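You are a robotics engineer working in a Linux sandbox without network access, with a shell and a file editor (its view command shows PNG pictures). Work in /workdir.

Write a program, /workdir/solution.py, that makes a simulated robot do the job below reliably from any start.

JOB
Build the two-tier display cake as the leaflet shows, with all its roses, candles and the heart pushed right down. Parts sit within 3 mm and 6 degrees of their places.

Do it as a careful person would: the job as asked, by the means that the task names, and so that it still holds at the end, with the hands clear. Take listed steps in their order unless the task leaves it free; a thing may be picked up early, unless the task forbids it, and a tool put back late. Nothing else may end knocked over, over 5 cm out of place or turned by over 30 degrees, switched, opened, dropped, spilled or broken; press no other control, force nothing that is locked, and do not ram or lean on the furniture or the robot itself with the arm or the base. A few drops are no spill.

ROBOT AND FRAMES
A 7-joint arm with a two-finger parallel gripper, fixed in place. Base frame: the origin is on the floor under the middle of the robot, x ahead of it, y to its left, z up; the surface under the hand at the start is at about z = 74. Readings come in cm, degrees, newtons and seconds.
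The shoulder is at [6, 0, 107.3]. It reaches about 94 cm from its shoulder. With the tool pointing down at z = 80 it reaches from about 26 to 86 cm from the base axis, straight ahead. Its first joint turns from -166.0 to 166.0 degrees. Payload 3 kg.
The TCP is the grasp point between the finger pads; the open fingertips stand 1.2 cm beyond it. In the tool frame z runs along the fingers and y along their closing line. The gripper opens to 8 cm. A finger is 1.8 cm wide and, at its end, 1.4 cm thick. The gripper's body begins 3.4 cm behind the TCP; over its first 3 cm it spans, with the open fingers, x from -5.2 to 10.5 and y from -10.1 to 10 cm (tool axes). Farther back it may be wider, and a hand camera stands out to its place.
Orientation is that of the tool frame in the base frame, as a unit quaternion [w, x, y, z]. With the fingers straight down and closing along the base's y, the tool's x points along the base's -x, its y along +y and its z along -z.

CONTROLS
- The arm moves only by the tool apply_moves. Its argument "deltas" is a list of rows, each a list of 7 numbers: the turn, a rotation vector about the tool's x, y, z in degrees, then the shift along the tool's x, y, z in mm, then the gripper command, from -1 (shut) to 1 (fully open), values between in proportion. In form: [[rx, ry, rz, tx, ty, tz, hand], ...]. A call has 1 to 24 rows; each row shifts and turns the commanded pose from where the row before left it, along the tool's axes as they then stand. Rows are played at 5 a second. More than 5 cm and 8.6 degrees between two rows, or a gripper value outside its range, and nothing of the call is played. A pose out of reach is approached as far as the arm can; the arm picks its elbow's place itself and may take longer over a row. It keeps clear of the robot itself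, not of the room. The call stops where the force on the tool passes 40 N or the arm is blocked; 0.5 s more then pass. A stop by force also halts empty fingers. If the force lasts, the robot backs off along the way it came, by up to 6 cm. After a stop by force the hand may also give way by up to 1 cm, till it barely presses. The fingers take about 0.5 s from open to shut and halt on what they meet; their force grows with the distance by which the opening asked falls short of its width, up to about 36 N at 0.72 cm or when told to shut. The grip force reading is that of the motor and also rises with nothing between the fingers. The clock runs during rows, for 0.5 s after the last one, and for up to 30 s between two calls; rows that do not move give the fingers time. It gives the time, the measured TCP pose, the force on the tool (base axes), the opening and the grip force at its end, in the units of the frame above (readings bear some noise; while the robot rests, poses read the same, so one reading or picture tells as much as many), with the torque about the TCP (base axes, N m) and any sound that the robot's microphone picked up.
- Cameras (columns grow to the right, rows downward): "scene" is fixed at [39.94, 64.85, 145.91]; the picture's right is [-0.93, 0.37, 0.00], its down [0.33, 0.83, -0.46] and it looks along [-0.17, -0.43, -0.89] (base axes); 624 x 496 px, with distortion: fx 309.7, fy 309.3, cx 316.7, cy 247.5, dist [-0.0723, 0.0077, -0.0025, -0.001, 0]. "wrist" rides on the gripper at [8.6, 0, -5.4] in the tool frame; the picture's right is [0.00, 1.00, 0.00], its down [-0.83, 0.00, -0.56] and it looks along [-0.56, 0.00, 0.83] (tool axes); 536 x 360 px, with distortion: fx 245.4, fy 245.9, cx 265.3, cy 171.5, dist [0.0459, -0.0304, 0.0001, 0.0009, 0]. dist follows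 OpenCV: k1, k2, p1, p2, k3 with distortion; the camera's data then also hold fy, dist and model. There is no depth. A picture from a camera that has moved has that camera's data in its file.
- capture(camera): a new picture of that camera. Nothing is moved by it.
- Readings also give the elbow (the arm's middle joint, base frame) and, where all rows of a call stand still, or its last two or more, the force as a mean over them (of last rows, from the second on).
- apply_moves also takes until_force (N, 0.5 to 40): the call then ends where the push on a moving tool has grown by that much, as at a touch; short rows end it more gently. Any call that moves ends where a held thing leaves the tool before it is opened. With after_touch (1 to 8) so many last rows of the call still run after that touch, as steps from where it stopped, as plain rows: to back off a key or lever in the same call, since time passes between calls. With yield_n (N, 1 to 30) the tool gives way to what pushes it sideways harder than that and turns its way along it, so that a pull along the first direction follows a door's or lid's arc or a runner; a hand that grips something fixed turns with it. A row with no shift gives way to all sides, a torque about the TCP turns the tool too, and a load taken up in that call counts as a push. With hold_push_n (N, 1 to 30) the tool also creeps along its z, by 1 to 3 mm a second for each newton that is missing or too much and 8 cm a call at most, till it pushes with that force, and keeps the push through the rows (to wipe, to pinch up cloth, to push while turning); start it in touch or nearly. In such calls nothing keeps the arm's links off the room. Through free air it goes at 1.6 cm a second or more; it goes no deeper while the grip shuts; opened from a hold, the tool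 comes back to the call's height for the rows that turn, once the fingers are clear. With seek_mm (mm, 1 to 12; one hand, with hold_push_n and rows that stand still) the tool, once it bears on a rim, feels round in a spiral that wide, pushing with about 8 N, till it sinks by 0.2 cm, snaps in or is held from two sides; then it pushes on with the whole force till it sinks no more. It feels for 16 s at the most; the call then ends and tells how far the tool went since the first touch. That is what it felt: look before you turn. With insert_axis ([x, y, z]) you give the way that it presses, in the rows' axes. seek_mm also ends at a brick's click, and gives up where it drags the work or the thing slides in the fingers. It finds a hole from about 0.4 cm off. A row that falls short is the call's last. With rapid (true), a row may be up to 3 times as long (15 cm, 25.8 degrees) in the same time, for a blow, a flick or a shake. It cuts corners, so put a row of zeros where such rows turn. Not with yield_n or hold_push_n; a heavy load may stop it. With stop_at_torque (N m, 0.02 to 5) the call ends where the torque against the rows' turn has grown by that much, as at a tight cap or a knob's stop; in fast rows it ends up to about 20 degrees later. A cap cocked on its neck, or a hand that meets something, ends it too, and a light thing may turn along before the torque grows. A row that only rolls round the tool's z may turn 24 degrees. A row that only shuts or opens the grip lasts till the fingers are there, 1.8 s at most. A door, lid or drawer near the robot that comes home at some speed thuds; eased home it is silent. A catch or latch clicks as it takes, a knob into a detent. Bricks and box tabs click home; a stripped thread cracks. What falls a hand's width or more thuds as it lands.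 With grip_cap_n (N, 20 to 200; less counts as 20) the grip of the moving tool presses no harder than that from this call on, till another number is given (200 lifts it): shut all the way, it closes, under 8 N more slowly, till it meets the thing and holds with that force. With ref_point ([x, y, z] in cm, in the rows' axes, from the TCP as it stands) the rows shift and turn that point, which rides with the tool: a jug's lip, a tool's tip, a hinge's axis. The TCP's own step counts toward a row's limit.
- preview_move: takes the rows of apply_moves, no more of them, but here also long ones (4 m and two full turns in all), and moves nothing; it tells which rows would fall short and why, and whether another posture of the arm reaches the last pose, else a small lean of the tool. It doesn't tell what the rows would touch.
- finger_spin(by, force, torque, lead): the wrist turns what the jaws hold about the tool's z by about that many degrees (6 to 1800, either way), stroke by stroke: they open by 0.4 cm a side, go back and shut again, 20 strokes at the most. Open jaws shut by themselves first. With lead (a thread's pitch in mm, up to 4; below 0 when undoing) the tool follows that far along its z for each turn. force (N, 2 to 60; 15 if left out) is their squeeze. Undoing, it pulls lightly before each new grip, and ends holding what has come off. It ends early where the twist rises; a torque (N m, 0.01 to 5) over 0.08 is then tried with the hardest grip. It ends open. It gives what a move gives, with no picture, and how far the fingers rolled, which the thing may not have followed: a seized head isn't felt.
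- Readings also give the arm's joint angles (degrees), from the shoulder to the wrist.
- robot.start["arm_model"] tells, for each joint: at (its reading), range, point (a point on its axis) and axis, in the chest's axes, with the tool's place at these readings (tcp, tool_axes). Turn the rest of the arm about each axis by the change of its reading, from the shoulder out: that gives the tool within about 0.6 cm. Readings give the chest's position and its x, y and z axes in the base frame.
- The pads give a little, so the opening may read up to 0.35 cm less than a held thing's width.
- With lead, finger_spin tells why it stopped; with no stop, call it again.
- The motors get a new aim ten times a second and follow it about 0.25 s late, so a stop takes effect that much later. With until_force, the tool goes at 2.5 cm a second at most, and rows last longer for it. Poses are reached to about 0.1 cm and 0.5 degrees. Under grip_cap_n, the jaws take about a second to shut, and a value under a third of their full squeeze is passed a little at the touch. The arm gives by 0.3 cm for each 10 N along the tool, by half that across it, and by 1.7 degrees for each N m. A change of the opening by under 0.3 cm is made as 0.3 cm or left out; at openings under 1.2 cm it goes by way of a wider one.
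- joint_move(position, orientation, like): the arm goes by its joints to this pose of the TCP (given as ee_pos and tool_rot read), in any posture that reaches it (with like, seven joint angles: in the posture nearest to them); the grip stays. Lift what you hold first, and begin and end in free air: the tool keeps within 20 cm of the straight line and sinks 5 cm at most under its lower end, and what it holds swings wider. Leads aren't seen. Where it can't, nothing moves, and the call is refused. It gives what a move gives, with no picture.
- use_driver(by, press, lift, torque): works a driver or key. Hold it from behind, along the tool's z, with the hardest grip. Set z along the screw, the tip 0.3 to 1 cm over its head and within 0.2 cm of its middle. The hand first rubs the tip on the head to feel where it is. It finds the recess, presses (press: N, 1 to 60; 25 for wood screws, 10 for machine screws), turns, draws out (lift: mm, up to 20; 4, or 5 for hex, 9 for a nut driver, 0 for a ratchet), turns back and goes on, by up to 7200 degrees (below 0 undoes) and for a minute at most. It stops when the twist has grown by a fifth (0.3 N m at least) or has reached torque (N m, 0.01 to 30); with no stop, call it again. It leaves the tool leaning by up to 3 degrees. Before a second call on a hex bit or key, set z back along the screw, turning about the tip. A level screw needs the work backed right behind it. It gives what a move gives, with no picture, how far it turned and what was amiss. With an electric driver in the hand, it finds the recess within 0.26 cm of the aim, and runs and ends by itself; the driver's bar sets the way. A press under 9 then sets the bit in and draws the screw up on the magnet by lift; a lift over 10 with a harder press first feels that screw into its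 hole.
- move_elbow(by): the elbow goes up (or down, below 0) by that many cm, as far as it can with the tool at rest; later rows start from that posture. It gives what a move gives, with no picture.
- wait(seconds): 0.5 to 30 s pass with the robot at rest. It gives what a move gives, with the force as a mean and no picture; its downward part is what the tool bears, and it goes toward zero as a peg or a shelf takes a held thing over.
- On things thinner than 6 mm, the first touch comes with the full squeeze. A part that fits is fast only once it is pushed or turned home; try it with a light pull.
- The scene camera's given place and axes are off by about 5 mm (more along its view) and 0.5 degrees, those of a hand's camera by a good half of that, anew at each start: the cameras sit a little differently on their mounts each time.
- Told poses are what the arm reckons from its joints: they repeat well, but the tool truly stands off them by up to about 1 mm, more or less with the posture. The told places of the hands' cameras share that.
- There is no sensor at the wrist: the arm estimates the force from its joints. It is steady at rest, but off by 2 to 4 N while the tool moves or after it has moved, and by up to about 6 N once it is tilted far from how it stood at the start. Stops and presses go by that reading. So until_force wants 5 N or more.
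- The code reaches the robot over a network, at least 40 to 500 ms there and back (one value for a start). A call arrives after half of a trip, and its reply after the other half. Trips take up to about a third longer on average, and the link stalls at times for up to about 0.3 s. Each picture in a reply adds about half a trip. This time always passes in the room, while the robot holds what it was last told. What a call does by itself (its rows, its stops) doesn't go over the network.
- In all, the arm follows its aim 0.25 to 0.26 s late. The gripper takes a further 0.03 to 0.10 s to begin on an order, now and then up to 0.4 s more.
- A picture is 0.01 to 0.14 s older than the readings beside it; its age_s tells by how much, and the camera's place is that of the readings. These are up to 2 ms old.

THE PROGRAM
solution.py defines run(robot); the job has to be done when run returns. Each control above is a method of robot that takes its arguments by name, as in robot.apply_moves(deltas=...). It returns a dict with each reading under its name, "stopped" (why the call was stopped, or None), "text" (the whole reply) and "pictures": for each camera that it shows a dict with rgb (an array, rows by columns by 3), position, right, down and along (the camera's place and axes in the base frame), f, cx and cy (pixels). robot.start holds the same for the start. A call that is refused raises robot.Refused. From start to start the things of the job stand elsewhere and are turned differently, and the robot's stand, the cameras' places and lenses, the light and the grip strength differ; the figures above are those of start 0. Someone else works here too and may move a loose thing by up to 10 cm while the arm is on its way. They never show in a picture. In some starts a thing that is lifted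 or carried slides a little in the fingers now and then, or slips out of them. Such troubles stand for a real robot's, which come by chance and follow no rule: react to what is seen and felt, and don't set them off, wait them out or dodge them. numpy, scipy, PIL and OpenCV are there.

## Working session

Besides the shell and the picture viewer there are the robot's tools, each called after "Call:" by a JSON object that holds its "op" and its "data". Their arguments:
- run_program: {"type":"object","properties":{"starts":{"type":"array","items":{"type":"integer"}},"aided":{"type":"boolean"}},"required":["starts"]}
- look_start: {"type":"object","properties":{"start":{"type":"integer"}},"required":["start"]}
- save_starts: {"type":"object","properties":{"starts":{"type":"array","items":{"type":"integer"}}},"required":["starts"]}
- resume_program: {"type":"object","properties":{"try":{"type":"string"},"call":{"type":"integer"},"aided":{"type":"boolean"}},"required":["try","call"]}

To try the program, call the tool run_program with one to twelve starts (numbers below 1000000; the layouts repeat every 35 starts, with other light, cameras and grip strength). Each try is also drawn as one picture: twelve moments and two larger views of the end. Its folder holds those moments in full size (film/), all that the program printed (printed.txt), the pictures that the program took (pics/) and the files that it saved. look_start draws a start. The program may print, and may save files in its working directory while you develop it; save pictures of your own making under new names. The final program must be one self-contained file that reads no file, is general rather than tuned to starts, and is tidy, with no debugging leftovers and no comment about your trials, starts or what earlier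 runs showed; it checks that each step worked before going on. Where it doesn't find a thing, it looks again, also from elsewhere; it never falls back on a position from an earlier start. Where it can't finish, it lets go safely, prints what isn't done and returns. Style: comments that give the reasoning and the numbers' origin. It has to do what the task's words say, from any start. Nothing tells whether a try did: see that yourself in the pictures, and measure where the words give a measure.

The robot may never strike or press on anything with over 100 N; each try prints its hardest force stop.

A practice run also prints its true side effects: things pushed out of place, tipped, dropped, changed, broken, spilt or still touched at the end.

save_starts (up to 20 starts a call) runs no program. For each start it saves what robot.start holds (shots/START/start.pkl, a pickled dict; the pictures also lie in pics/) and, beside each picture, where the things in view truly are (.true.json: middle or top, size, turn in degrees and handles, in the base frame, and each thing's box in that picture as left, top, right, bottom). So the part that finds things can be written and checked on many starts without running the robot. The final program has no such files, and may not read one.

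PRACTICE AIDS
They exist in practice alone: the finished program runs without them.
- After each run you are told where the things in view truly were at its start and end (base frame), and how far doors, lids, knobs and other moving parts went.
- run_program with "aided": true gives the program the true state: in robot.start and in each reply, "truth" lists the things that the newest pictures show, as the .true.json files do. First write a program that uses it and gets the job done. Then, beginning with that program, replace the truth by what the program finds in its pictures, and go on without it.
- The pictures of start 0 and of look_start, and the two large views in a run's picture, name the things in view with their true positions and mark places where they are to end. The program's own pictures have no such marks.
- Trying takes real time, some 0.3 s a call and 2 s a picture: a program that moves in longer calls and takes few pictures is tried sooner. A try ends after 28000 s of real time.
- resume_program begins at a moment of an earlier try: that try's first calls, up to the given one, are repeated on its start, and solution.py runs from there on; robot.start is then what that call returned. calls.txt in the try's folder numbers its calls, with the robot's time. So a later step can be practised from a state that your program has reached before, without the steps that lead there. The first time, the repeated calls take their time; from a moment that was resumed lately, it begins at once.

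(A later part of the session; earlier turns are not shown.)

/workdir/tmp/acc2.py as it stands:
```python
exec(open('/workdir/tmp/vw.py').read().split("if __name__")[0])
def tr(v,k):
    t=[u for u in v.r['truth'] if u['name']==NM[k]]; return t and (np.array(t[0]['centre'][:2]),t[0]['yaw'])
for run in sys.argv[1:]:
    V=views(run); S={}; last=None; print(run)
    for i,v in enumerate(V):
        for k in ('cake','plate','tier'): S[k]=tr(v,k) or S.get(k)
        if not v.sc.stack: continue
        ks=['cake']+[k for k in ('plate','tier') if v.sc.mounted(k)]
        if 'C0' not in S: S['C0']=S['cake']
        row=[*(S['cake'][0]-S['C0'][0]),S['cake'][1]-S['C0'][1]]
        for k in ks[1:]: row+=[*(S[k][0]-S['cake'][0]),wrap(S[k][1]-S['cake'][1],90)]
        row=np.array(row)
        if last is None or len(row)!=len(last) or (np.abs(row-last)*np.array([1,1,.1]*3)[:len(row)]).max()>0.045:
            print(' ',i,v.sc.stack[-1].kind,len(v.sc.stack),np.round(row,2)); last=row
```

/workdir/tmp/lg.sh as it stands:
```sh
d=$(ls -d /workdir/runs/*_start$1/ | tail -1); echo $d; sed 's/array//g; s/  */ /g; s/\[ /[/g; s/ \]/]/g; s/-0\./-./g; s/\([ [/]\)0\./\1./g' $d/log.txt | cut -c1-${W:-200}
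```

Call:
{"op": "run_program", "data": {"starts": [79,80,81,83,84,86,87,88,89,90,91,92], "aided": true}}

```text
start 79: the program ran to its end; ended at 1148 s after 579 calls; force stops 0; side effects: none; picture: runs/053_start79/film.png
truly, at the start (base frame, cm): cake pillar middle [39.8, 23.7, 75.1], turned -170.0 degrees; sugar rose middle [48.2, -24.4, 76.7], turned -98.0 degrees; cake pillar middle [31.7, 4.9, 75.1], turned -113.0 degrees; sugar rose middle [47.5, -29.6, 76.7], turned -98.0 degrees; cake pillar middle [41.7, 9.2, 75.1], turned 125.0 degrees; sugar rose middle [46.8, -34.7, 76.7], turned -98.0 degrees; cake pillar middle [78.1, 25.9, 75.1], turned 174.0 degrees; sugar rose middle [53.3, -25.1, 76.7], turned -98.0 degrees; separator plate middle [63.0, 29.7, 77.6], turned -80.0 degrees; top tier middle [69.7, 14.3, 76.7], turned -91.0 degrees; heart topper middle [71.2, -22.2, 74.6], turned 166.0 degrees; cake candle middle [52.7, -30.3, 78.9], turned -98.0 degrees; cake candle middle [52.0, -35.4, 78.9], turned -98.0 degrees; cake candle middle [58.5, -25.8, 78.9], turned -98.0 degrees; cake candle middle [57.8, -31.0, 78.9], turned -98.0 degrees; display cake middle [58.6, -3.0, 78.1], turned -90.0 degrees
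truly, at the end (base frame, cm): cake pillar middle [63.0, -7.4, 83.9], turned -139.0 degrees; sugar rose middle [58.6, 4.8, 81.9], turned -108.0 degrees; cake pillar middle [54.2, -7.3, 83.9], turned 160.0 degrees; sugar rose middle [58.6, -10.8, 81.9], turned 33.0 degrees; cake pillar middle [54.2, 1.4, 83.9], turned -28.0 degrees; sugar rose middle [50.8, -3.0, 81.9], turned 123.0 degrees; separator plate middle [58.7, -3.0, 87.8], turned 180.0 degrees; top tier middle [58.6, -2.9, 90.3], turned 180.0 degrees; heart topper middle [58.6, -2.9, 95.5], turned -89.0 degrees; cake candle middle [61.0, -0.6, 95.0], turned -118.0 degrees; cake candle middle [61.0, -5.3, 95.0], turned -99.0 degrees; cake candle middle [56.2, -5.4, 95.0], turned 132.0 degrees; cake candle middle [56.3, -0.5, 95.0], turned 63.0 degrees; display cake middle [58.6, -3.0, 78.1], turned -90.0 degrees; pillar block middle [49.6, 21.5, 75.5], turned -90.0 degrees; decoration block middle [52.6, -30.3, 75.5], turned -98.0 degrees
The cake is built.
VERDICT ro3 0.02 t0 | pi3 0.08 t0 | pl1 0.10 t0 y0 | ti1 0.10 t0 y0 | he1 0.09 t0 y1 | ca4 0.13 t0

start 80: the program ran to its end; ended at 1182 s after 529 calls; force stops 0; side effects: none; picture: runs/053_start80/film.png
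truly, at the start (base frame, cm): cake pillar middle [44.3, -5.6, 75.1], turned -120.0 degrees; sugar rose middle [69.5, -32.9, 76.7], turned -120.0 degrees; cake pillar middle [43.4, 11.4, 75.1], turned -180.0 degrees; sugar rose middle [67.0, -37.5, 76.7], turned -120.0 degrees; cake pillar middle [35.4, 14.5, 75.1], turned 117.0 degrees; sugar rose middle [64.4, -42.0, 76.7], turned -120.0 degrees; cake pillar middle [61.3, 4.7, 75.1], turned -18.0 degrees; sugar rose middle [74.0, -35.5, 76.7], turned -120.0 degrees; separator plate middle [68.6, 19.5, 77.6], turned -70.0 degrees; top tier middle [75.3, 3.8, 76.7], turned -90.0 degrees; heart topper middle [42.9, -25.3, 74.6], turned -56.0 degrees; cake candle middle [71.5, -40.0, 78.9], turned -120.0 degrees; cake candle middle [68.9, -44.5, 78.9], turned -120.0 degrees; cake candle middle [78.6, -38.1, 78.9], turned -120.0 degrees; cake candle middle [76.0, -42.6, 78.9], turned -120.0 degrees; pillar block middle [54.6, 11.5, 75.5], turned -90.0 degrees
truly, at the end (base frame, cm): cake pillar middle [59.2, -17.4, 83.9], turned 179.0 degrees; sugar rose middle [63.6, -20.8, 81.9], turned -69.0 degrees; cake pillar middle [68.0, -17.4, 83.9], turned -89.0 degrees; sugar rose middle [63.7, -5.2, 81.9], turned 1.0 degrees; cake pillar middle [59.2, -8.6, 83.9], turned 11.0 degrees; sugar rose middle [55.8, -13.0, 81.9], turned -69.0 degrees; separator plate middle [63.6, -13.0, 87.8], turned 180.0 degrees; top tier middle [63.5, -13.0, 90.3], turned 179.0 degrees; heart topper middle [63.5, -13.0, 95.5], turned 88.0 degrees; cake candle middle [66.0, -10.7, 95.0], turned 160.0 degrees; cake candle middle [65.9, -15.5, 95.0], turned -10.0 degrees; cake candle middle [61.2, -10.5, 95.0], turned -109.0 degrees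; cake candle middle [61.1, -15.4, 95.0], turned -30.0 degrees; display cake middle [63.6, -13.0, 78.1], turned -90.0 degrees; pillar block middle [54.6, 11.5, 75.5], turned -90.0 degrees
The cake is built. | 1x the pillar is not where it was.
VERDICT ro3 0.06 t0 | pi3 0.04 t0 | pl1 0.02 t0 y0 | ti1 0.13 t0 y-1 | he1 0.12 t0 y-2 | ca4 0.14 t0

start 81: the program ran to its end; ended at 1018 s after 481 calls; force stops 0; side effects: none; picture: runs/053_start81/film.png
truly, at the start (base frame, cm): cake pillar middle [45.4, 25.0, 75.1], turned 93.0 degrees; sugar rose middle [65.2, -12.3, 76.7], turned -102.0 degrees; cake pillar middle [46.1, 40.0, 75.1], turned 64.0 degrees; sugar rose middle [64.1, -17.4, 76.7], turned -102.0 degrees; cake pillar middle [40.6, 1.3, 75.1], turned 127.0 degrees; sugar rose middle [63.1, -22.5, 76.7], turned -102.0 degrees; cake pillar middle [44.3, 12.9, 75.1], turned -98.0 degrees; sugar rose middle [70.3, -13.3, 76.7], turned -102.0 degrees; separator plate middle [68.8, 42.9, 77.6], turned -48.0 degrees; top tier middle [72.5, 24.8, 76.7], turned -101.0 degrees; heart topper middle [38.5, -5.3, 74.6], turned -89.0 degrees; cake candle middle [69.2, -18.4, 78.9], turned -102.0 degrees; cake candle middle [68.1, -23.5, 78.9], turned -102.0 degrees; cake candle middle [75.3, -14.4, 78.9], turned -102.0 degrees; cake candle middle [74.3, -19.5, 78.9], turned -102.0 degrees; display cake middle [63.6, 7.0, 78.1], turned -90.0 degrees
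truly, at the end (base frame, cm): cake pillar middle [59.2, 2.7, 83.9], turned 146.0 degrees; cake pillar middle [59.3, 11.4, 83.9], turned 71.0 degrees; sugar rose middle [55.8, 7.0, 81.9], turned 118.0 degrees; sugar rose middle [63.6, 14.8, 81.9], turned -120.0 degrees; cake pillar middle [68.0, 11.4, 83.9], turned 41.0 degrees; sugar rose middle [63.7, -0.8, 81.9], turned 138.0 degrees; separator plate middle [63.7, 7.1, 87.8], turned 179.0 degrees; top tier middle [63.6, 7.0, 90.3], turned 179.0 degrees; heart topper middle [63.6, 7.0, 95.5], turned 89.0 degrees; cake candle middle [61.1, 4.7, 95.0], turned -62.0 degrees; cake candle middle [66.0, 9.3, 95.0], turned 18.0 degrees; cake candle middle [65.9, 4.5, 95.0], turned -93.0 degrees; cake candle middle [61.2, 9.5, 95.0], turned -121.0 degrees; display cake middle [63.6, 7.0, 78.1], turned -90.0 degrees; pillar block middle [54.6, 31.5, 75.5], turned -90.0 degrees
The cake is built.
VERDICT ro3 0.06 t0 | pi3 0.09 t0 | pl1 0.11 t0 y-1 | ti1 0.06 t0 y-1 | he1 0.03 t0 y-1 | ca4 0.18 t0

start 83: the program ran to its end; ended at 1184 s after 590 calls; force stops 0; side effects: none; picture: runs/053_start83/film.png
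truly, at the start (base frame, cm): cake pillar middle [41.6, 5.7, 75.1], turned -170.0 degrees; sugar rose middle [51.0, -30.8, 76.7], turned -81.0 degrees; cake pillar middle [41.0, 17.6, 75.1], turned -11.0 degrees; sugar rose middle [51.8, -35.9, 76.7], turned -81.0 degrees; cake pillar middle [64.7, 5.0, 75.1], turned -176.0 degrees; sugar rose middle [68.2, -48.0, 76.1], turned -177.0 degrees; cake pillar middle [44.2, -17.5, 75.1], turned -65.0 degrees; sugar rose middle [56.1, -29.9, 76.7], turned -81.0 degrees; separator plate middle [68.9, 19.4, 77.6], turned -80.0 degrees; top tier middle [75.3, 3.8, 76.7], turned -90.0 degrees; heart topper middle [76.7, -40.9, 74.6], turned -91.0 degrees; cake candle middle [56.9, -35.1, 78.9], turned -81.0 degrees; cake candle middle [57.7, -40.2, 78.9], turned -81.0 degrees; cake candle middle [61.2, -29.1, 78.9], turned -81.0 degrees; cake candle middle [62.1, -34.2, 78.9], turned -81.0 degrees
truly, at the end (base frame, cm): cake pillar middle [59.2, -17.3, 83.9], turned 161.0 degrees; sugar rose middle [63.7, -20.8, 81.9], turned 109.0 degrees; cake pillar middle [59.3, -8.6, 83.9], turned -7.0 degrees; sugar rose middle [55.8, -13.0, 81.9], turned -177.0 degrees; cake pillar middle [68.0, -17.4, 83.9], turned -150.0 degrees; separator plate middle [63.7, -13.0, 87.8], turned -180.0 degrees; top tier middle [63.6, -13.0, 90.3], turned 179.0 degrees; heart topper middle [63.7, -13.0, 95.5], turned 90.0 degrees; cake candle middle [61.3, -10.6, 95.0], turned 130.0 degrees; cake candle middle [66.0, -10.6, 95.0], turned 20.0 degrees; cake candle middle [66.0, -15.4, 95.0], turned -150.0 degrees; cake candle middle [61.2, -15.3, 95.0], turned -21.0 degrees; display cake middle [63.6, -13.0, 78.1], turned -90.0 degrees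; decoration block middle [56.9, -35.1, 75.5], turned -81.0 degrees; pillar block middle [54.6, 11.5, 75.5], turned -90.0 degrees
The cake is built.
VERDICT ro2 0.08 t0 | pi3 0.08 t0 | pl1 0.06 t0 y0 | ti1 0.06 t0 y-1 | he1 0.06 t0 y0 | ca4 0.09 t0

start 84: the program ran to its end; ended at 961 s after 531 calls; force stops 0; side effects: none; picture: runs/053_start84/film.png
truly, at the start (base frame, cm): cake pillar middle [38.4, 58.8, 75.1], turned 73.0 degrees; sugar rose middle [55.0, 17.2, 76.7], turned -10.0 degrees; cake pillar middle [18.2, 44.2, 75.1], turned 51.0 degrees; sugar rose middle [60.1, 16.4, 76.7], turned -10.0 degrees; cake pillar middle [17.2, 54.2, 75.1], turned -143.0 degrees; sugar rose middle [65.2, 15.5, 76.7], turned -10.0 degrees; cake pillar middle [30.6, 39.0, 75.1], turned -34.0 degrees; sugar rose middle [55.8, 22.4, 76.7], turned -10.0 degrees; separator plate middle [36.8, 79.6, 77.6], turned -56.0 degrees; top tier middle [47.0, 66.5, 76.7], turned -45.0 degrees; heart topper middle [78.9, 30.3, 74.6], turned 2.0 degrees; cake candle middle [61.0, 21.5, 78.9], turned -10.0 degrees; cake candle middle [66.1, 20.6, 78.9], turned -10.0 degrees; cake candle middle [56.7, 27.5, 78.9], turned -10.0 degrees; cake candle middle [61.9, 26.6, 78.9], turned -10.0 degrees; pillar block middle [26.9, 57.3, 75.5], turned -45.0 degrees
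truly, at the end (base frame, cm): cake pillar middle [44.4, 46.4, 83.9], turned -118.0 degrees; sugar rose middle [56.2, 51.9, 81.9], turned -85.0 degrees; sugar rose middle [45.1, 51.9, 81.9], turned -165.0 degrees; cake pillar middle [50.6, 40.2, 83.9], turned -173.0 degrees; sugar rose middle [45.1, 40.9, 81.9], turned -106.0 degrees; cake pillar middle [50.7, 52.6, 83.9], turned 36.0 degrees; sugar rose middle [56.2, 40.9, 81.9], turned 4.0 degrees; separator plate middle [50.7, 46.4, 87.8], turned -46.0 degrees; top tier middle [50.6, 46.3, 90.3], turned 134.0 degrees; heart topper middle [50.6, 46.3, 95.5], turned 134.0 degrees; cake candle middle [53.9, 46.2, 95.0], turned 44.0 degrees; cake candle middle [47.2, 46.4, 95.0], turned 176.0 degrees; cake candle middle [50.6, 49.7, 95.0], turned -96.0 degrees; cake candle middle [50.5, 42.9, 95.0], turned 105.0 degrees; display cake middle [50.6, 46.4, 78.1], turned -45.0 degrees; pillar block middle [26.9, 57.3, 75.5], turned -45.0 degrees
The cake is built. | 1x the pillar is not where it was.
VERDICT ro4 0.06 t0 | pi3 0.05 t0 | pl1 0.06 t0 y-1 | ti1 0.12 t0 y-1 | he1 0.11 t0 y-1 | ca4 0.23 t0

start 86: the program ran to its end; ended at 1423 s after 703 calls; force stops 0; side effects: none; picture: runs/053_start86/film.png
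truly, at the start (base frame, cm): cake pillar middle [3.1, 64.4, 75.1], turned -3.0 degrees; sugar rose middle [49.7, 25.7, 76.7], turned -14.0 degrees; cake pillar middle [26.9, 73.5, 75.1], turned -6.0 degrees; sugar rose middle [54.7, 24.5, 76.7], turned -14.0 degrees; cake pillar middle [50.4, 68.2, 75.1], turned 156.0 degrees; sugar rose middle [59.8, 23.2, 76.7], turned -14.0 degrees; cake pillar middle [10.3, 60.9, 75.1], turned -34.0 degrees; sugar rose middle [51.0, 30.8, 76.7], turned -14.0 degrees; separator plate middle [24.0, 84.6, 77.6], turned -22.0 degrees; top tier middle [38.1, 72.9, 76.7], turned -46.0 degrees; heart topper middle [64.4, 47.8, 74.6], turned -83.0 degrees; cake candle middle [56.0, 29.5, 78.9], turned -14.0 degrees; cake candle middle [61.0, 28.3, 78.9], turned -14.0 degrees; cake candle middle [52.2, 35.8, 78.9], turned -14.0 degrees; cake candle middle [57.3, 34.6, 78.9], turned -14.0 degrees; pillar block middle [19.9, 64.4, 75.5], turned -45.0 degrees
truly, at the end (base frame, cm): cake pillar middle [43.6, 59.7, 83.9], turned 43.0 degrees; sugar rose middle [49.1, 58.9, 81.9], turned -70.0 degrees; cake pillar middle [43.6, 47.2, 83.9], turned 65.0 degrees; sugar rose middle [49.1, 47.9, 81.9], turned 9.0 degrees; cake pillar middle [37.4, 53.5, 83.9], turned -164.0 degrees; sugar rose middle [38.1, 59.0, 81.9], turned 91.0 degrees; sugar rose middle [38.1, 48.0, 81.9], turned -177.0 degrees; separator plate middle [43.7, 53.4, 87.8], turned -135.0 degrees; top tier middle [43.6, 53.4, 90.3], turned 135.0 degrees; heart topper middle [43.6, 53.4, 95.5], turned 136.0 degrees; cake candle middle [40.1, 53.4, 95.0], turned -29.0 degrees; cake candle middle [43.6, 50.1, 95.0], turned -159.0 degrees; cake candle middle [43.5, 56.8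, 95.0], turned 169.0 degrees; cake candle middle [47.0, 53.4, 95.0], turned 23.0 degrees; display cake middle [43.6, 53.5, 78.1], turned -45.0 degrees; pillar block middle [19.9, 64.4, 75.5], turned -45.0 degrees
The cake is built.
VERDICT ro4 0.08 t0 | pi3 0.05 t0 | pl1 0.12 t0 y0 | ti1 0.08 t0 y0 | he1 0.06 t0 y1 | ca4 0.13 t0

start 87: the program ran to its end; ended at 1053 s after 598 calls; force stops 0; side effects: none; picture: runs/053_start87/film.png
truly, at the start (base frame, cm): cake pillar middle [39.9, 61.0, 75.1], turned 66.0 degrees; sugar rose middle [57.9, 22.3, 76.7], turned -30.0 degrees; cake pillar middle [23.8, 34.7, 75.1], turned -69.0 degrees; sugar rose middle [62.4, 19.7, 76.7], turned -30.0 degrees; cake pillar middle [32.1, 39.6, 75.1], turned 24.0 degrees; sugar rose middle [66.9, 17.0, 76.7], turned -30.0 degrees; cake pillar middle [36.3, 60.2, 75.1], turned -122.0 degrees; sugar rose middle [60.5, 26.8, 76.7], turned -30.0 degrees; separator plate middle [35.7, 78.3, 77.6], turned -42.0 degrees; top tier middle [46.5, 67.2, 76.7], turned -44.0 degrees; heart topper middle [71.1, 38.6, 74.6], turned -127.0 degrees; cake candle middle [65.0, 24.2, 78.9], turned -30.0 degrees; cake candle middle [69.5, 21.5, 78.9], turned -30.0 degrees; cake candle middle [63.2, 31.3, 78.9], turned -30.0 degrees; cake candle middle [67.7, 28.6, 78.9], turned -30.0 degrees; decoration block middle [65.0, 24.2, 75.5], turned -30.0 degrees
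truly, at the end (base frame, cm): cake pillar middle [44.5, 46.4, 83.9], turned 30.0 degrees; sugar rose middle [56.2, 40.9, 81.9], turned -173.0 degrees; cake pillar middle [50.7, 52.6, 83.9], turned 84.0 degrees; sugar rose middle [45.1, 40.9, 81.9], turned 76.0 degrees; cake pillar middle [50.6, 40.2, 83.9], turned -58.0 degrees; sugar rose middle [45.2, 51.9, 81.9], turned -165.0 degrees; separator plate middle [50.7, 46.4, 87.8], turned -45.0 degrees; top tier middle [50.6, 46.4, 90.3], turned 136.0 degrees; heart topper middle [50.6, 46.4, 95.5], turned 134.0 degrees; cake candle middle [50.6, 42.9, 95.0], turned -76.0 degrees; cake candle middle [54.0, 46.4, 95.0], turned 136.0 degrees; cake candle middle [47.2, 46.4, 95.0], turned -175.0 degrees; cake candle middle [50.5, 49.8, 95.0], turned 115.0 degrees; display cake middle [50.6, 46.4, 78.1], turned -45.0 degrees; pillar block middle [27.7, 56.7, 75.5], turned -49.0 degrees; decoration block middle [65.0, 24.1, 75.5], turned -30.0 degrees
The cake is built.
VERDICT ro3 0.06 t0 | pi3 0.05 t0 | pl1 0.04 t0 y0 | ti1 0.08 t0 y1 | he1 0.06 t0 y-1 | ca4 0.18 t0

start 88: the program ran to its end; ended at 1181 s after 629 calls; force stops 0; side effects: none; picture: runs/053_start88/film.png
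truly, at the start (base frame, cm): cake pillar middle [63.4, 16.3, 75.1], turned -85.0 degrees; sugar rose middle [56.2, -21.2, 76.7], turned -84.0 degrees; cake pillar middle [47.2, -7.8, 75.1], turned -156.0 degrees; sugar rose middle [56.8, -26.3, 76.7], turned -84.0 degrees; cake pillar middle [40.2, 4.5, 75.1], turned -71.0 degrees; sugar rose middle [57.4, -31.5, 76.7], turned -84.0 degrees; cake pillar middle [86.4, 23.5, 75.1], turned -101.0 degrees; sugar rose middle [61.4, -20.6, 76.7], turned -84.0 degrees; separator plate middle [69.7, 33.1, 77.6], turned -86.0 degrees; top tier middle [75.3, 13.8, 76.7], turned -90.0 degrees; heart topper middle [65.1, -41.4, 74.6], turned 55.0 degrees; cake candle middle [62.0, -25.7, 78.9], turned -84.0 degrees; cake candle middle [62.6, -30.9, 78.9], turned -84.0 degrees; cake candle middle [66.6, -20.0, 78.9], turned -84.0 degrees; cake candle middle [67.2, -25.2, 78.9], turned -84.0 degrees; decoration block middle [62.0, -25.7, 75.5], turned -84.0 degrees
truly, at the end (base frame, cm): cake pillar middle [59.3, -7.4, 83.9], turned 150.0 degrees; sugar rose middle [63.6, 4.8, 81.9], turned 86.0 degrees; cake pillar middle [59.3, 1.4, 83.9], turned -1.0 degrees; cake pillar middle [68.0, -7.4, 83.9], turned -151.0 degrees; sugar rose middle [63.6, -10.8, 81.9], turned -84.0 degrees; sugar rose middle [55.8, -3.0, 81.9], turned 77.0 degrees; separator plate middle [63.6, -3.0, 87.8], turned -180.0 degrees; top tier middle [63.6, -3.1, 90.3], turned 179.0 degrees; heart topper middle [63.7, -3.1, 95.5], turned -89.0 degrees; cake candle middle [66.0, -5.5, 95.0], turned -24.0 degrees; cake candle middle [66.0, -0.7, 95.0], turned -64.0 degrees; cake candle middle [61.2, -5.5, 95.0], turned -32.0 degrees; cake candle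 middle [61.2, -0.7, 95.0], turned 87.0 degrees; display cake middle [63.6, -3.0, 78.1], turned -90.0 degrees; decoration block middle [62.0, -25.8, 75.5], turned -84.0 degrees; pillar block middle [54.6, 21.5, 75.5], turned -90.0 degrees
The cake is built. | 1x the arm was stopped: stopped in row 3: t
VERDICT ro3 0.03 t0 | pi3 0.06 t0 | pl1 0.03 t0 y0 | ti1 0.11 t0 y-1 | he1 0.12 t0 y1 | ca4 0.11 t0

start 89: the program ran to its end; ended at 921 s after 532 calls; force stops 0; side effects: none; picture: runs/053_start89/film.png
truly, at the start (base frame, cm): cake pillar middle [53.0, 33.0, 75.1], turned 0.0 degrees; sugar rose middle [50.0, -24.5, 76.7], turned -109.0 degrees; cake pillar middle [45.2, 6.1, 75.1], turned -54.0 degrees; sugar rose middle [48.3, -29.4, 76.7], turned -109.0 degrees; cake pillar middle [43.3, -5.4, 75.1], turned 152.0 degrees; sugar rose middle [46.6, -34.3, 76.7], turned -109.0 degrees; cake pillar middle [44.1, 20.7, 75.1], turned -153.0 degrees; sugar rose middle [54.9, -26.3, 76.7], turned -109.0 degrees; separator plate middle [68.7, 25.6, 77.6], turned -75.0 degrees; top tier middle [74.6, 9.6, 76.7], turned -91.0 degrees; heart topper middle [44.6, -15.0, 74.6], turned -61.0 degrees; cake candle middle [53.2, -31.2, 78.9], turned -109.0 degrees; cake candle middle [51.5, -36.1, 78.9], turned -109.0 degrees; cake candle middle [59.8, -28.0, 78.9], turned -109.0 degrees; cake candle middle [58.1, -32.9, 78.9], turned -109.0 degrees; pillar block middle [54.6, 16.5, 75.5], turned -90.0 degrees
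truly, at the end (base frame, cm): cake pillar middle [59.1, -12.4, 83.9], turned 6.0 degrees; sugar rose middle [63.5, -15.8, 81.9], turned 31.0 degrees; cake pillar middle [59.2, -3.6, 83.9], turned 57.0 degrees; sugar rose middle [63.6, -0.3, 81.9], turned 30.0 degrees; sugar rose middle [55.8, -8.0, 81.9], turned 139.0 degrees; separator plate middle [63.5, -8.1, 87.8], turned 180.0 degrees; top tier middle [63.5, -8.1, 90.3], turned -180.0 degrees; heart topper middle [63.5, -8.2, 95.5], turned 90.0 degrees; cake candle middle [61.1, -5.8, 95.0], turned 110.0 degrees; cake candle middle [65.9, -5.7, 95.0], turned 20.0 degrees; cake candle middle [66.0, -10.5, 95.0], turned -160.0 degrees; cake candle middle [61.1, -10.5, 95.0], turned 140.0 degrees; display cake middle [63.6, -8.0, 78.1], turned -90.0 degrees; decoration block middle [53.2, -31.2, 75.5], turned -110.0 degrees; pillar block middle [54.6, 16.5, 75.5], turned -90.0 degrees
The cake is built.
VERDICT ro3 0.08 t0 | pi2 0.04 t0 | pl1 0.09 t0 y0 | ti1 0.10 t0 y0 | he1 0.18 t0 y0 | ca4 0.20 t0

start 90: the program ran to its end; ended at 859 s after 466 calls; force stops 0; side effects: none; picture: runs/053_start90/film.png
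truly, at the start (base frame, cm): cake pillar middle [51.3, 35.4, 75.1], turned -81.0 degrees; sugar rose middle [64.2, -24.8, 76.7], turned -100.0 degrees; cake pillar middle [32.1, 24.8, 75.1], turned -144.0 degrees; sugar rose middle [63.3, -30.0, 76.7], turned -100.0 degrees; cake pillar middle [85.0, 22.1, 75.1], turned -156.0 degrees; sugar rose middle [62.4, -35.1, 76.7], turned -100.0 degrees; cake pillar middle [34.6, 15.3, 75.1], turned 50.0 degrees; sugar rose middle [69.3, -25.7, 76.7], turned -100.0 degrees; separator plate middle [66.9, 30.2, 77.6], turned -78.0 degrees; top tier middle [75.3, 13.8, 76.7], turned -90.0 degrees; heart topper middle [51.9, -39.8, 74.6], turned 168.0 degrees; cake candle middle [68.4, -30.8, 78.9], turned -100.0 degrees; cake candle middle [67.5, -36.0, 78.9], turned -100.0 degrees; cake candle middle [74.4, -26.6, 78.9], turned -100.0 degrees; cake candle middle [73.5, -31.7, 78.9], turned -100.0 degrees; pillar block middle [54.6, 21.5, 75.5], turned -90.0 degrees
truly, at the end (base frame, cm): cake pillar middle [59.3, -7.4, 83.9], turned 179.0 degrees; sugar rose middle [71.4, -3.0, 81.9], turned -70.0 degrees; sugar rose middle [55.8, -3.0, 81.9], turned 101.0 degrees; cake pillar middle [59.3, 1.4, 83.9], turned 2.0 degrees; cake pillar middle [68.0, -7.4, 83.9], turned -129.0 degrees; sugar rose middle [63.6, -10.8, 81.9], turned 111.0 degrees; separator plate middle [63.8, -3.0, 87.8], turned -180.0 degrees; top tier middle [63.7, -3.0, 90.3], turned -179.0 degrees; heart topper middle [63.7, -3.1, 95.5], turned 91.0 degrees; cake candle middle [61.4, -5.5, 95.0], turned -70.0 degrees; cake candle middle [61.3, -0.7, 95.0], turned 70.0 degrees; cake candle middle [66.2, -5.4, 95.0], turned 150.0 degrees; cake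 candle middle [66.1, -0.6, 95.0], turned 9.0 degrees; display cake middle [63.6, -3.0, 78.1], turned -90.0 degrees; pillar block middle [54.6, 21.5, 75.5], turned -90.0 degrees
The cake is built.
VERDICT ro3 0.04 t0 | pi3 0.07 t0 | pl1 0.17 t0 y0 | ti1 0.09 t0 y1 | he1 0.12 t0 y1 | ca4 0.20 t0

start 91: the program ran to its end; ended at 874 s after 489 calls; force stops 1, the hardest at 40 N; side effects: none; picture: runs/053_start91/film.png
truly, at the start (base frame, cm): cake pillar middle [20.0, 40.9, 75.1], turned 3.0 degrees; sugar rose middle [73.0, 23.7, 76.7], turned -58.0 degrees; cake pillar middle [34.2, 40.0, 75.1], turned 58.0 degrees; sugar rose middle [75.7, 19.3, 76.7], turned -58.0 degrees; cake pillar middle [16.4, 53.5, 75.1], turned 0.0 degrees; sugar rose middle [78.5, 14.9, 76.7], turned -58.0 degrees; cake pillar middle [24.8, 28.6, 75.1], turned 31.0 degrees; sugar rose middle [77.4, 26.4, 76.7], turned -58.0 degrees; separator plate middle [45.8, 72.5, 77.6], turned -30.0 degrees; top tier middle [54.1, 59.5, 76.7], turned -45.0 degrees; heart topper middle [59.4, 6.1, 74.6], turned 95.0 degrees; cake candle middle [80.1, 22.0, 78.9], turned -58.0 degrees; cake candle middle [82.9, 17.6, 78.9], turned -58.0 degrees; cake candle middle [81.8, 29.2, 78.9], turned -58.0 degrees; cake candle middle [84.5, 24.8, 78.9], turned -58.0 degrees; display cake middle [57.7, 39.3, 78.1], turned -45.0 degrees
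truly, at the end (base frame, cm): cake pillar middle [57.7, 33.1, 83.9], turned -179.0 degrees; cake pillar middle [51.5, 39.4, 83.9], turned -93.0 degrees; sugar rose middle [63.2, 33.8, 81.9], turned 67.0 degrees; cake pillar middle [57.7, 45.6, 83.9], turned 25.0 degrees; sugar rose middle [52.2, 44.9, 81.9], turned 57.0 degrees; sugar rose middle [52.1, 33.8, 81.9], turned -13.0 degrees; separator plate middle [57.8, 39.3, 87.8], turned -45.0 degrees; top tier middle [57.8, 39.3, 90.3], turned 134.0 degrees; heart topper middle [57.7, 39.3, 95.5], turned 135.0 degrees; cake candle middle [57.8, 42.6, 95.0], turned -3.0 degrees; cake candle middle [61.1, 39.2, 95.0], turned -144.0 degrees; cake candle middle [57.8, 35.9, 95.0], turned -22.0 degrees; cake candle middle [54.4, 39.2, 95.0], turned -64.0 degrees; display cake middle [57.7, 39.3, 78.1], turned -45.0 degrees; pillar block middle [34.0, 50.3, 75.5], turned -45.0 degrees
The cake is built.
VERDICT ro3 0.06 t0 | pi3 0.05 t0 | pl1 0.11 t0 y0 | ti1 0.12 t0 y-1 | he1 0.04 t0 y0 | ca4 0.18 t0

start 92: the program ran to its end; ended at 1382 s after 632 calls; force stops 0; side effects: none; picture: runs/053_start92/film.png
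truly, at the start (base frame, cm): cake pillar middle [46.8, 26.4, 75.1], turned 156.0 degrees; sugar rose middle [66.4, -13.1, 76.7], turned -84.0 degrees; cake pillar middle [43.7, 32.2, 75.1], turned -103.0 degrees; sugar rose middle [67.0, -18.2, 76.7], turned -84.0 degrees; cake pillar middle [44.3, 41.7, 75.1], turned 2.0 degrees; sugar rose middle [67.6, -23.4, 76.7], turned -84.0 degrees; cake pillar middle [79.2, 10.2, 75.1], turned -167.0 degrees; sugar rose middle [71.6, -12.5, 76.7], turned -84.0 degrees; separator plate middle [68.7, 41.7, 77.6], turned -84.0 degrees; top tier middle [75.7, 25.4, 76.7], turned -76.0 degrees; heart topper middle [46.5, -19.3, 74.6], turned 167.0 degrees; cake candle middle [72.1, -17.6, 78.9], turned -84.0 degrees; cake candle middle [72.7, -22.8, 78.9], turned -84.0 degrees; cake candle middle [76.7, -11.9, 78.9], turned -84.0 degrees; cake candle middle [77.3, -17.1, 78.9], turned -84.0 degrees; display cake middle [63.6, 7.0, 78.1], turned -90.0 degrees
truly, at the end (base frame, cm): cake pillar middle [59.0, 2.8, 83.9], turned 161.0 degrees; cake pillar middle [67.9, 11.4, 83.9], turned -22.0 degrees; sugar rose middle [63.6, 14.9, 81.9], turned 131.0 degrees; cake pillar middle [59.2, 11.6, 83.9], turned 34.0 degrees; sugar rose middle [55.7, 7.3, 81.9], turned 159.0 degrees; separator plate middle [63.6, 7.1, 87.8], turned 179.0 degrees; top tier middle [63.5, 7.1, 90.3], turned 178.0 degrees; heart topper middle [63.5, 7.1, 95.5], turned 88.0 degrees; cake candle middle [65.9, 4.6, 95.0], turned -106.0 degrees; cake candle middle [61.1, 4.8, 95.0], turned 154.0 degrees; cake candle middle [61.3, 9.6, 95.0], turned 124.0 degrees; cake candle middle [66.1, 9.4, 95.0], turned -37.0 degrees; display cake middle [63.4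, 7.1, 78.1], turned -91.0 degrees; pillar block middle [54.6, 31.5, 75.5], turned -90.0 degrees
The cake is built.
VERDICT ro2 0.06 t0 | pi3 0.04 t0 | pl1 0.14 t0 y0 | ti1 0.07 t0 y-1 | he1 0.04 t0 y-1 | ca4 0.20 t0
```

```bash
cd /workdir; bash tmp/lg.sh 91 | grep -n -B6 -A4 '!' | head -50; grep -n -i 'stop' runs/053_start91/calls.txt | grep -v until | head; echo; bash tmp/lg.sh 88 | grep -B6 -A3 'SETBACK' | head -30
```

```text
94- 40/184 fetch pillar [1.7 1.55]
95- 41/186 ends ['0.74', '0.23']
96- 41/186 confirm pillar 1.00/.69/131 [. -. -.] e[-.05 .04 -.01] t90/90 y0.0
97- 41/186 pick cost 1.4 lean 50 tilt 40 camz .64
98- 41/189 swing ends off by 4
99- 42/191 confirm pillar 1.00/.64/178 [-.04 .06 -.01] e[-.09 .1 -.01] t90/90 y-.0
100: 42/196 ! apply_moves stopped in row 1: the force on the tool passed its limit at 40 N (the readings are from after the stop); the commanded pose is now the measured one []
101- 42/196 grip w 1.59 [-.03 .05 -.05] [1. -1.04 1.8]
102- 43/201 cake 1.00/.70/134 [-.02 .06 -.]
103- 43/201 stack 5 [-.02 .07] turn -.09 res .06
104- 44/203 in hand kept .93 wide .93 px 1.4 tip [. .02 -.05] ang .1 | was e[-.09 -.03 .2] t0/0 fit e[-.09 -. .16] t0/0

 82/424 fetch heart [2.84]
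 83/426 confirm heart .84/.72/164 [.01 .02 .] e[.03 -.05 .07] t92/93 y-.1
 83/426 pick cost 1.5 lean 47 tilt 45 camz .71
 84/430 confirm heart .87/.70/205 [-. .06 -.01] e[.03 . .07] t92/93 y-.1
 84/435 grip w .42 [-. -.01 -.04] [.25 .44 -.49]
 84/438 ! apply_moves stopped in row 3: the held thing left the tool; the commanded pose is now the measured one []
 84/438 SETBACK the arm was stopped: stopped in row 3: the held thing left the tool; the commanded pose is now the measured one
 84/440 swing ends off by 5
 87/445 heart .83/.87 .82/.87 .82/.87 .82/.87 .82/.87
 87/445 hunt heart [43.01 -23.4 84.64] missing 0 [(([45.9 , -30.22, 74.72]), 'e[.01 -.04 .12] t93/93 y179.8')]
```

```bash
cd /workdir; export OMP_NUM_THREADS=1; python3 tmp/acc2.py 053_start92 | head -30; bash tmp/lg.sh 92 | grep -E 'raked|re-lay|set down|fetch|make room|push plan' | head -40; sed -n 1,8p runs/053_start91/calls.txt | cut -c1-250
```

```text
053_start92
  1 cake 1 [0. 0. 0.]
  14 rose 2 [-0.1  0.   0. ]
  29 rose 5 [-0.2  0.1 -1. ]
  97 plate 10 [-0.2  0.1 -1.   0.1  0.   0. ]
  103 tier 11 [-0.2  0.1 -1.   0.1  0.   0.   0.   0.   0. ]
  114 candle 13 [-0.2  0.1 -1.   0.2  0.   0.   0.   0.  -1. ]
  119 candle 14 [-0.2  0.1 -1.   0.2  0.   0.   0.1  0.  -1. ]
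 9/ 21 fetch rose [.02 .32 .31 .31]
 14/ 45 fetch rose [.32 .31 .31]
 19/ 72 fetch rose [.2 .31]
 24/101 fetch rose [.31]
 29/131 fetch pillar [50. 1.54 2.31 .7]
 34/158 fetch pillar [50. 1.8 3.68]
 40/191 fetch pillar [50. 2.42]
 45/218 fetch pillar [50.]
 46/222 push plan 1 80 [-7.99 15.41 1.11]
 48/236 push plan 1 80 [-7.99 15.41 1.11]
 53/251 raked 6.0 cm (([.36, -.22, -.05]), -7, ([-7.77, 15.78, 1.05]))
 53/251 push plan 1 98 [-8.75 12.95 1.05]
 58/266 raked 4.0 cm (([.04, -.11, -.07]), 0, ([-8.64, 12.99, .98]))
 58/266 push plan 1 26 [-7.64 15.82 .98]
 63/280 raked 4.0 cm (([.1 , .12, -.]), 0, ([-7.77, 15.92, .98]))
 63/280 push plan 3 610 [10.96 14.99 .98]
 68/295 raked 8.0 cm (([.09, -.1 , .04]), 0, ([-1.43, 15.71, 1.01]))
 68/295 push plan 2 393 [11.05 15.02 1.01]
 73/309 raked 8.0 cm (([-.51, .4 , -.04]), -9, ([4.43, 14.84, .98]))
 73/309 push plan 1 21 [10.54 13.56 .98]
 78/324 raked 8.0 cm (([.49, -.01, .05]), 5, ([10.55, 14.05, 1.02]))
 81/342 fetch pillar [11.71]
 82/346 re-lay inf 2.6
 83/366 set down [-13.84 -25.52 1.15] tilt 89 cost 4.8
 86/375 fetch pillar [2.7]
 91/408 fetch plate [1.37]
 97/437 fetch tier [.2]
103/465 fetch heart [2.97]
109/498 fetch candle [.13 .1 .11 .1]
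114/530 fetch candle [.11 .11 .11]
119/557 fetch candle [.11 .11]
124/590 fetch candle [.11]
1 0.1 s capture
2 0.2 s capture
3 4.3 s apply_moves
4 4.4 s capture
5 6.9 s apply_moves
6 7.0 s capture
7 10.8 s joint_move
8 10.9 s capture
```

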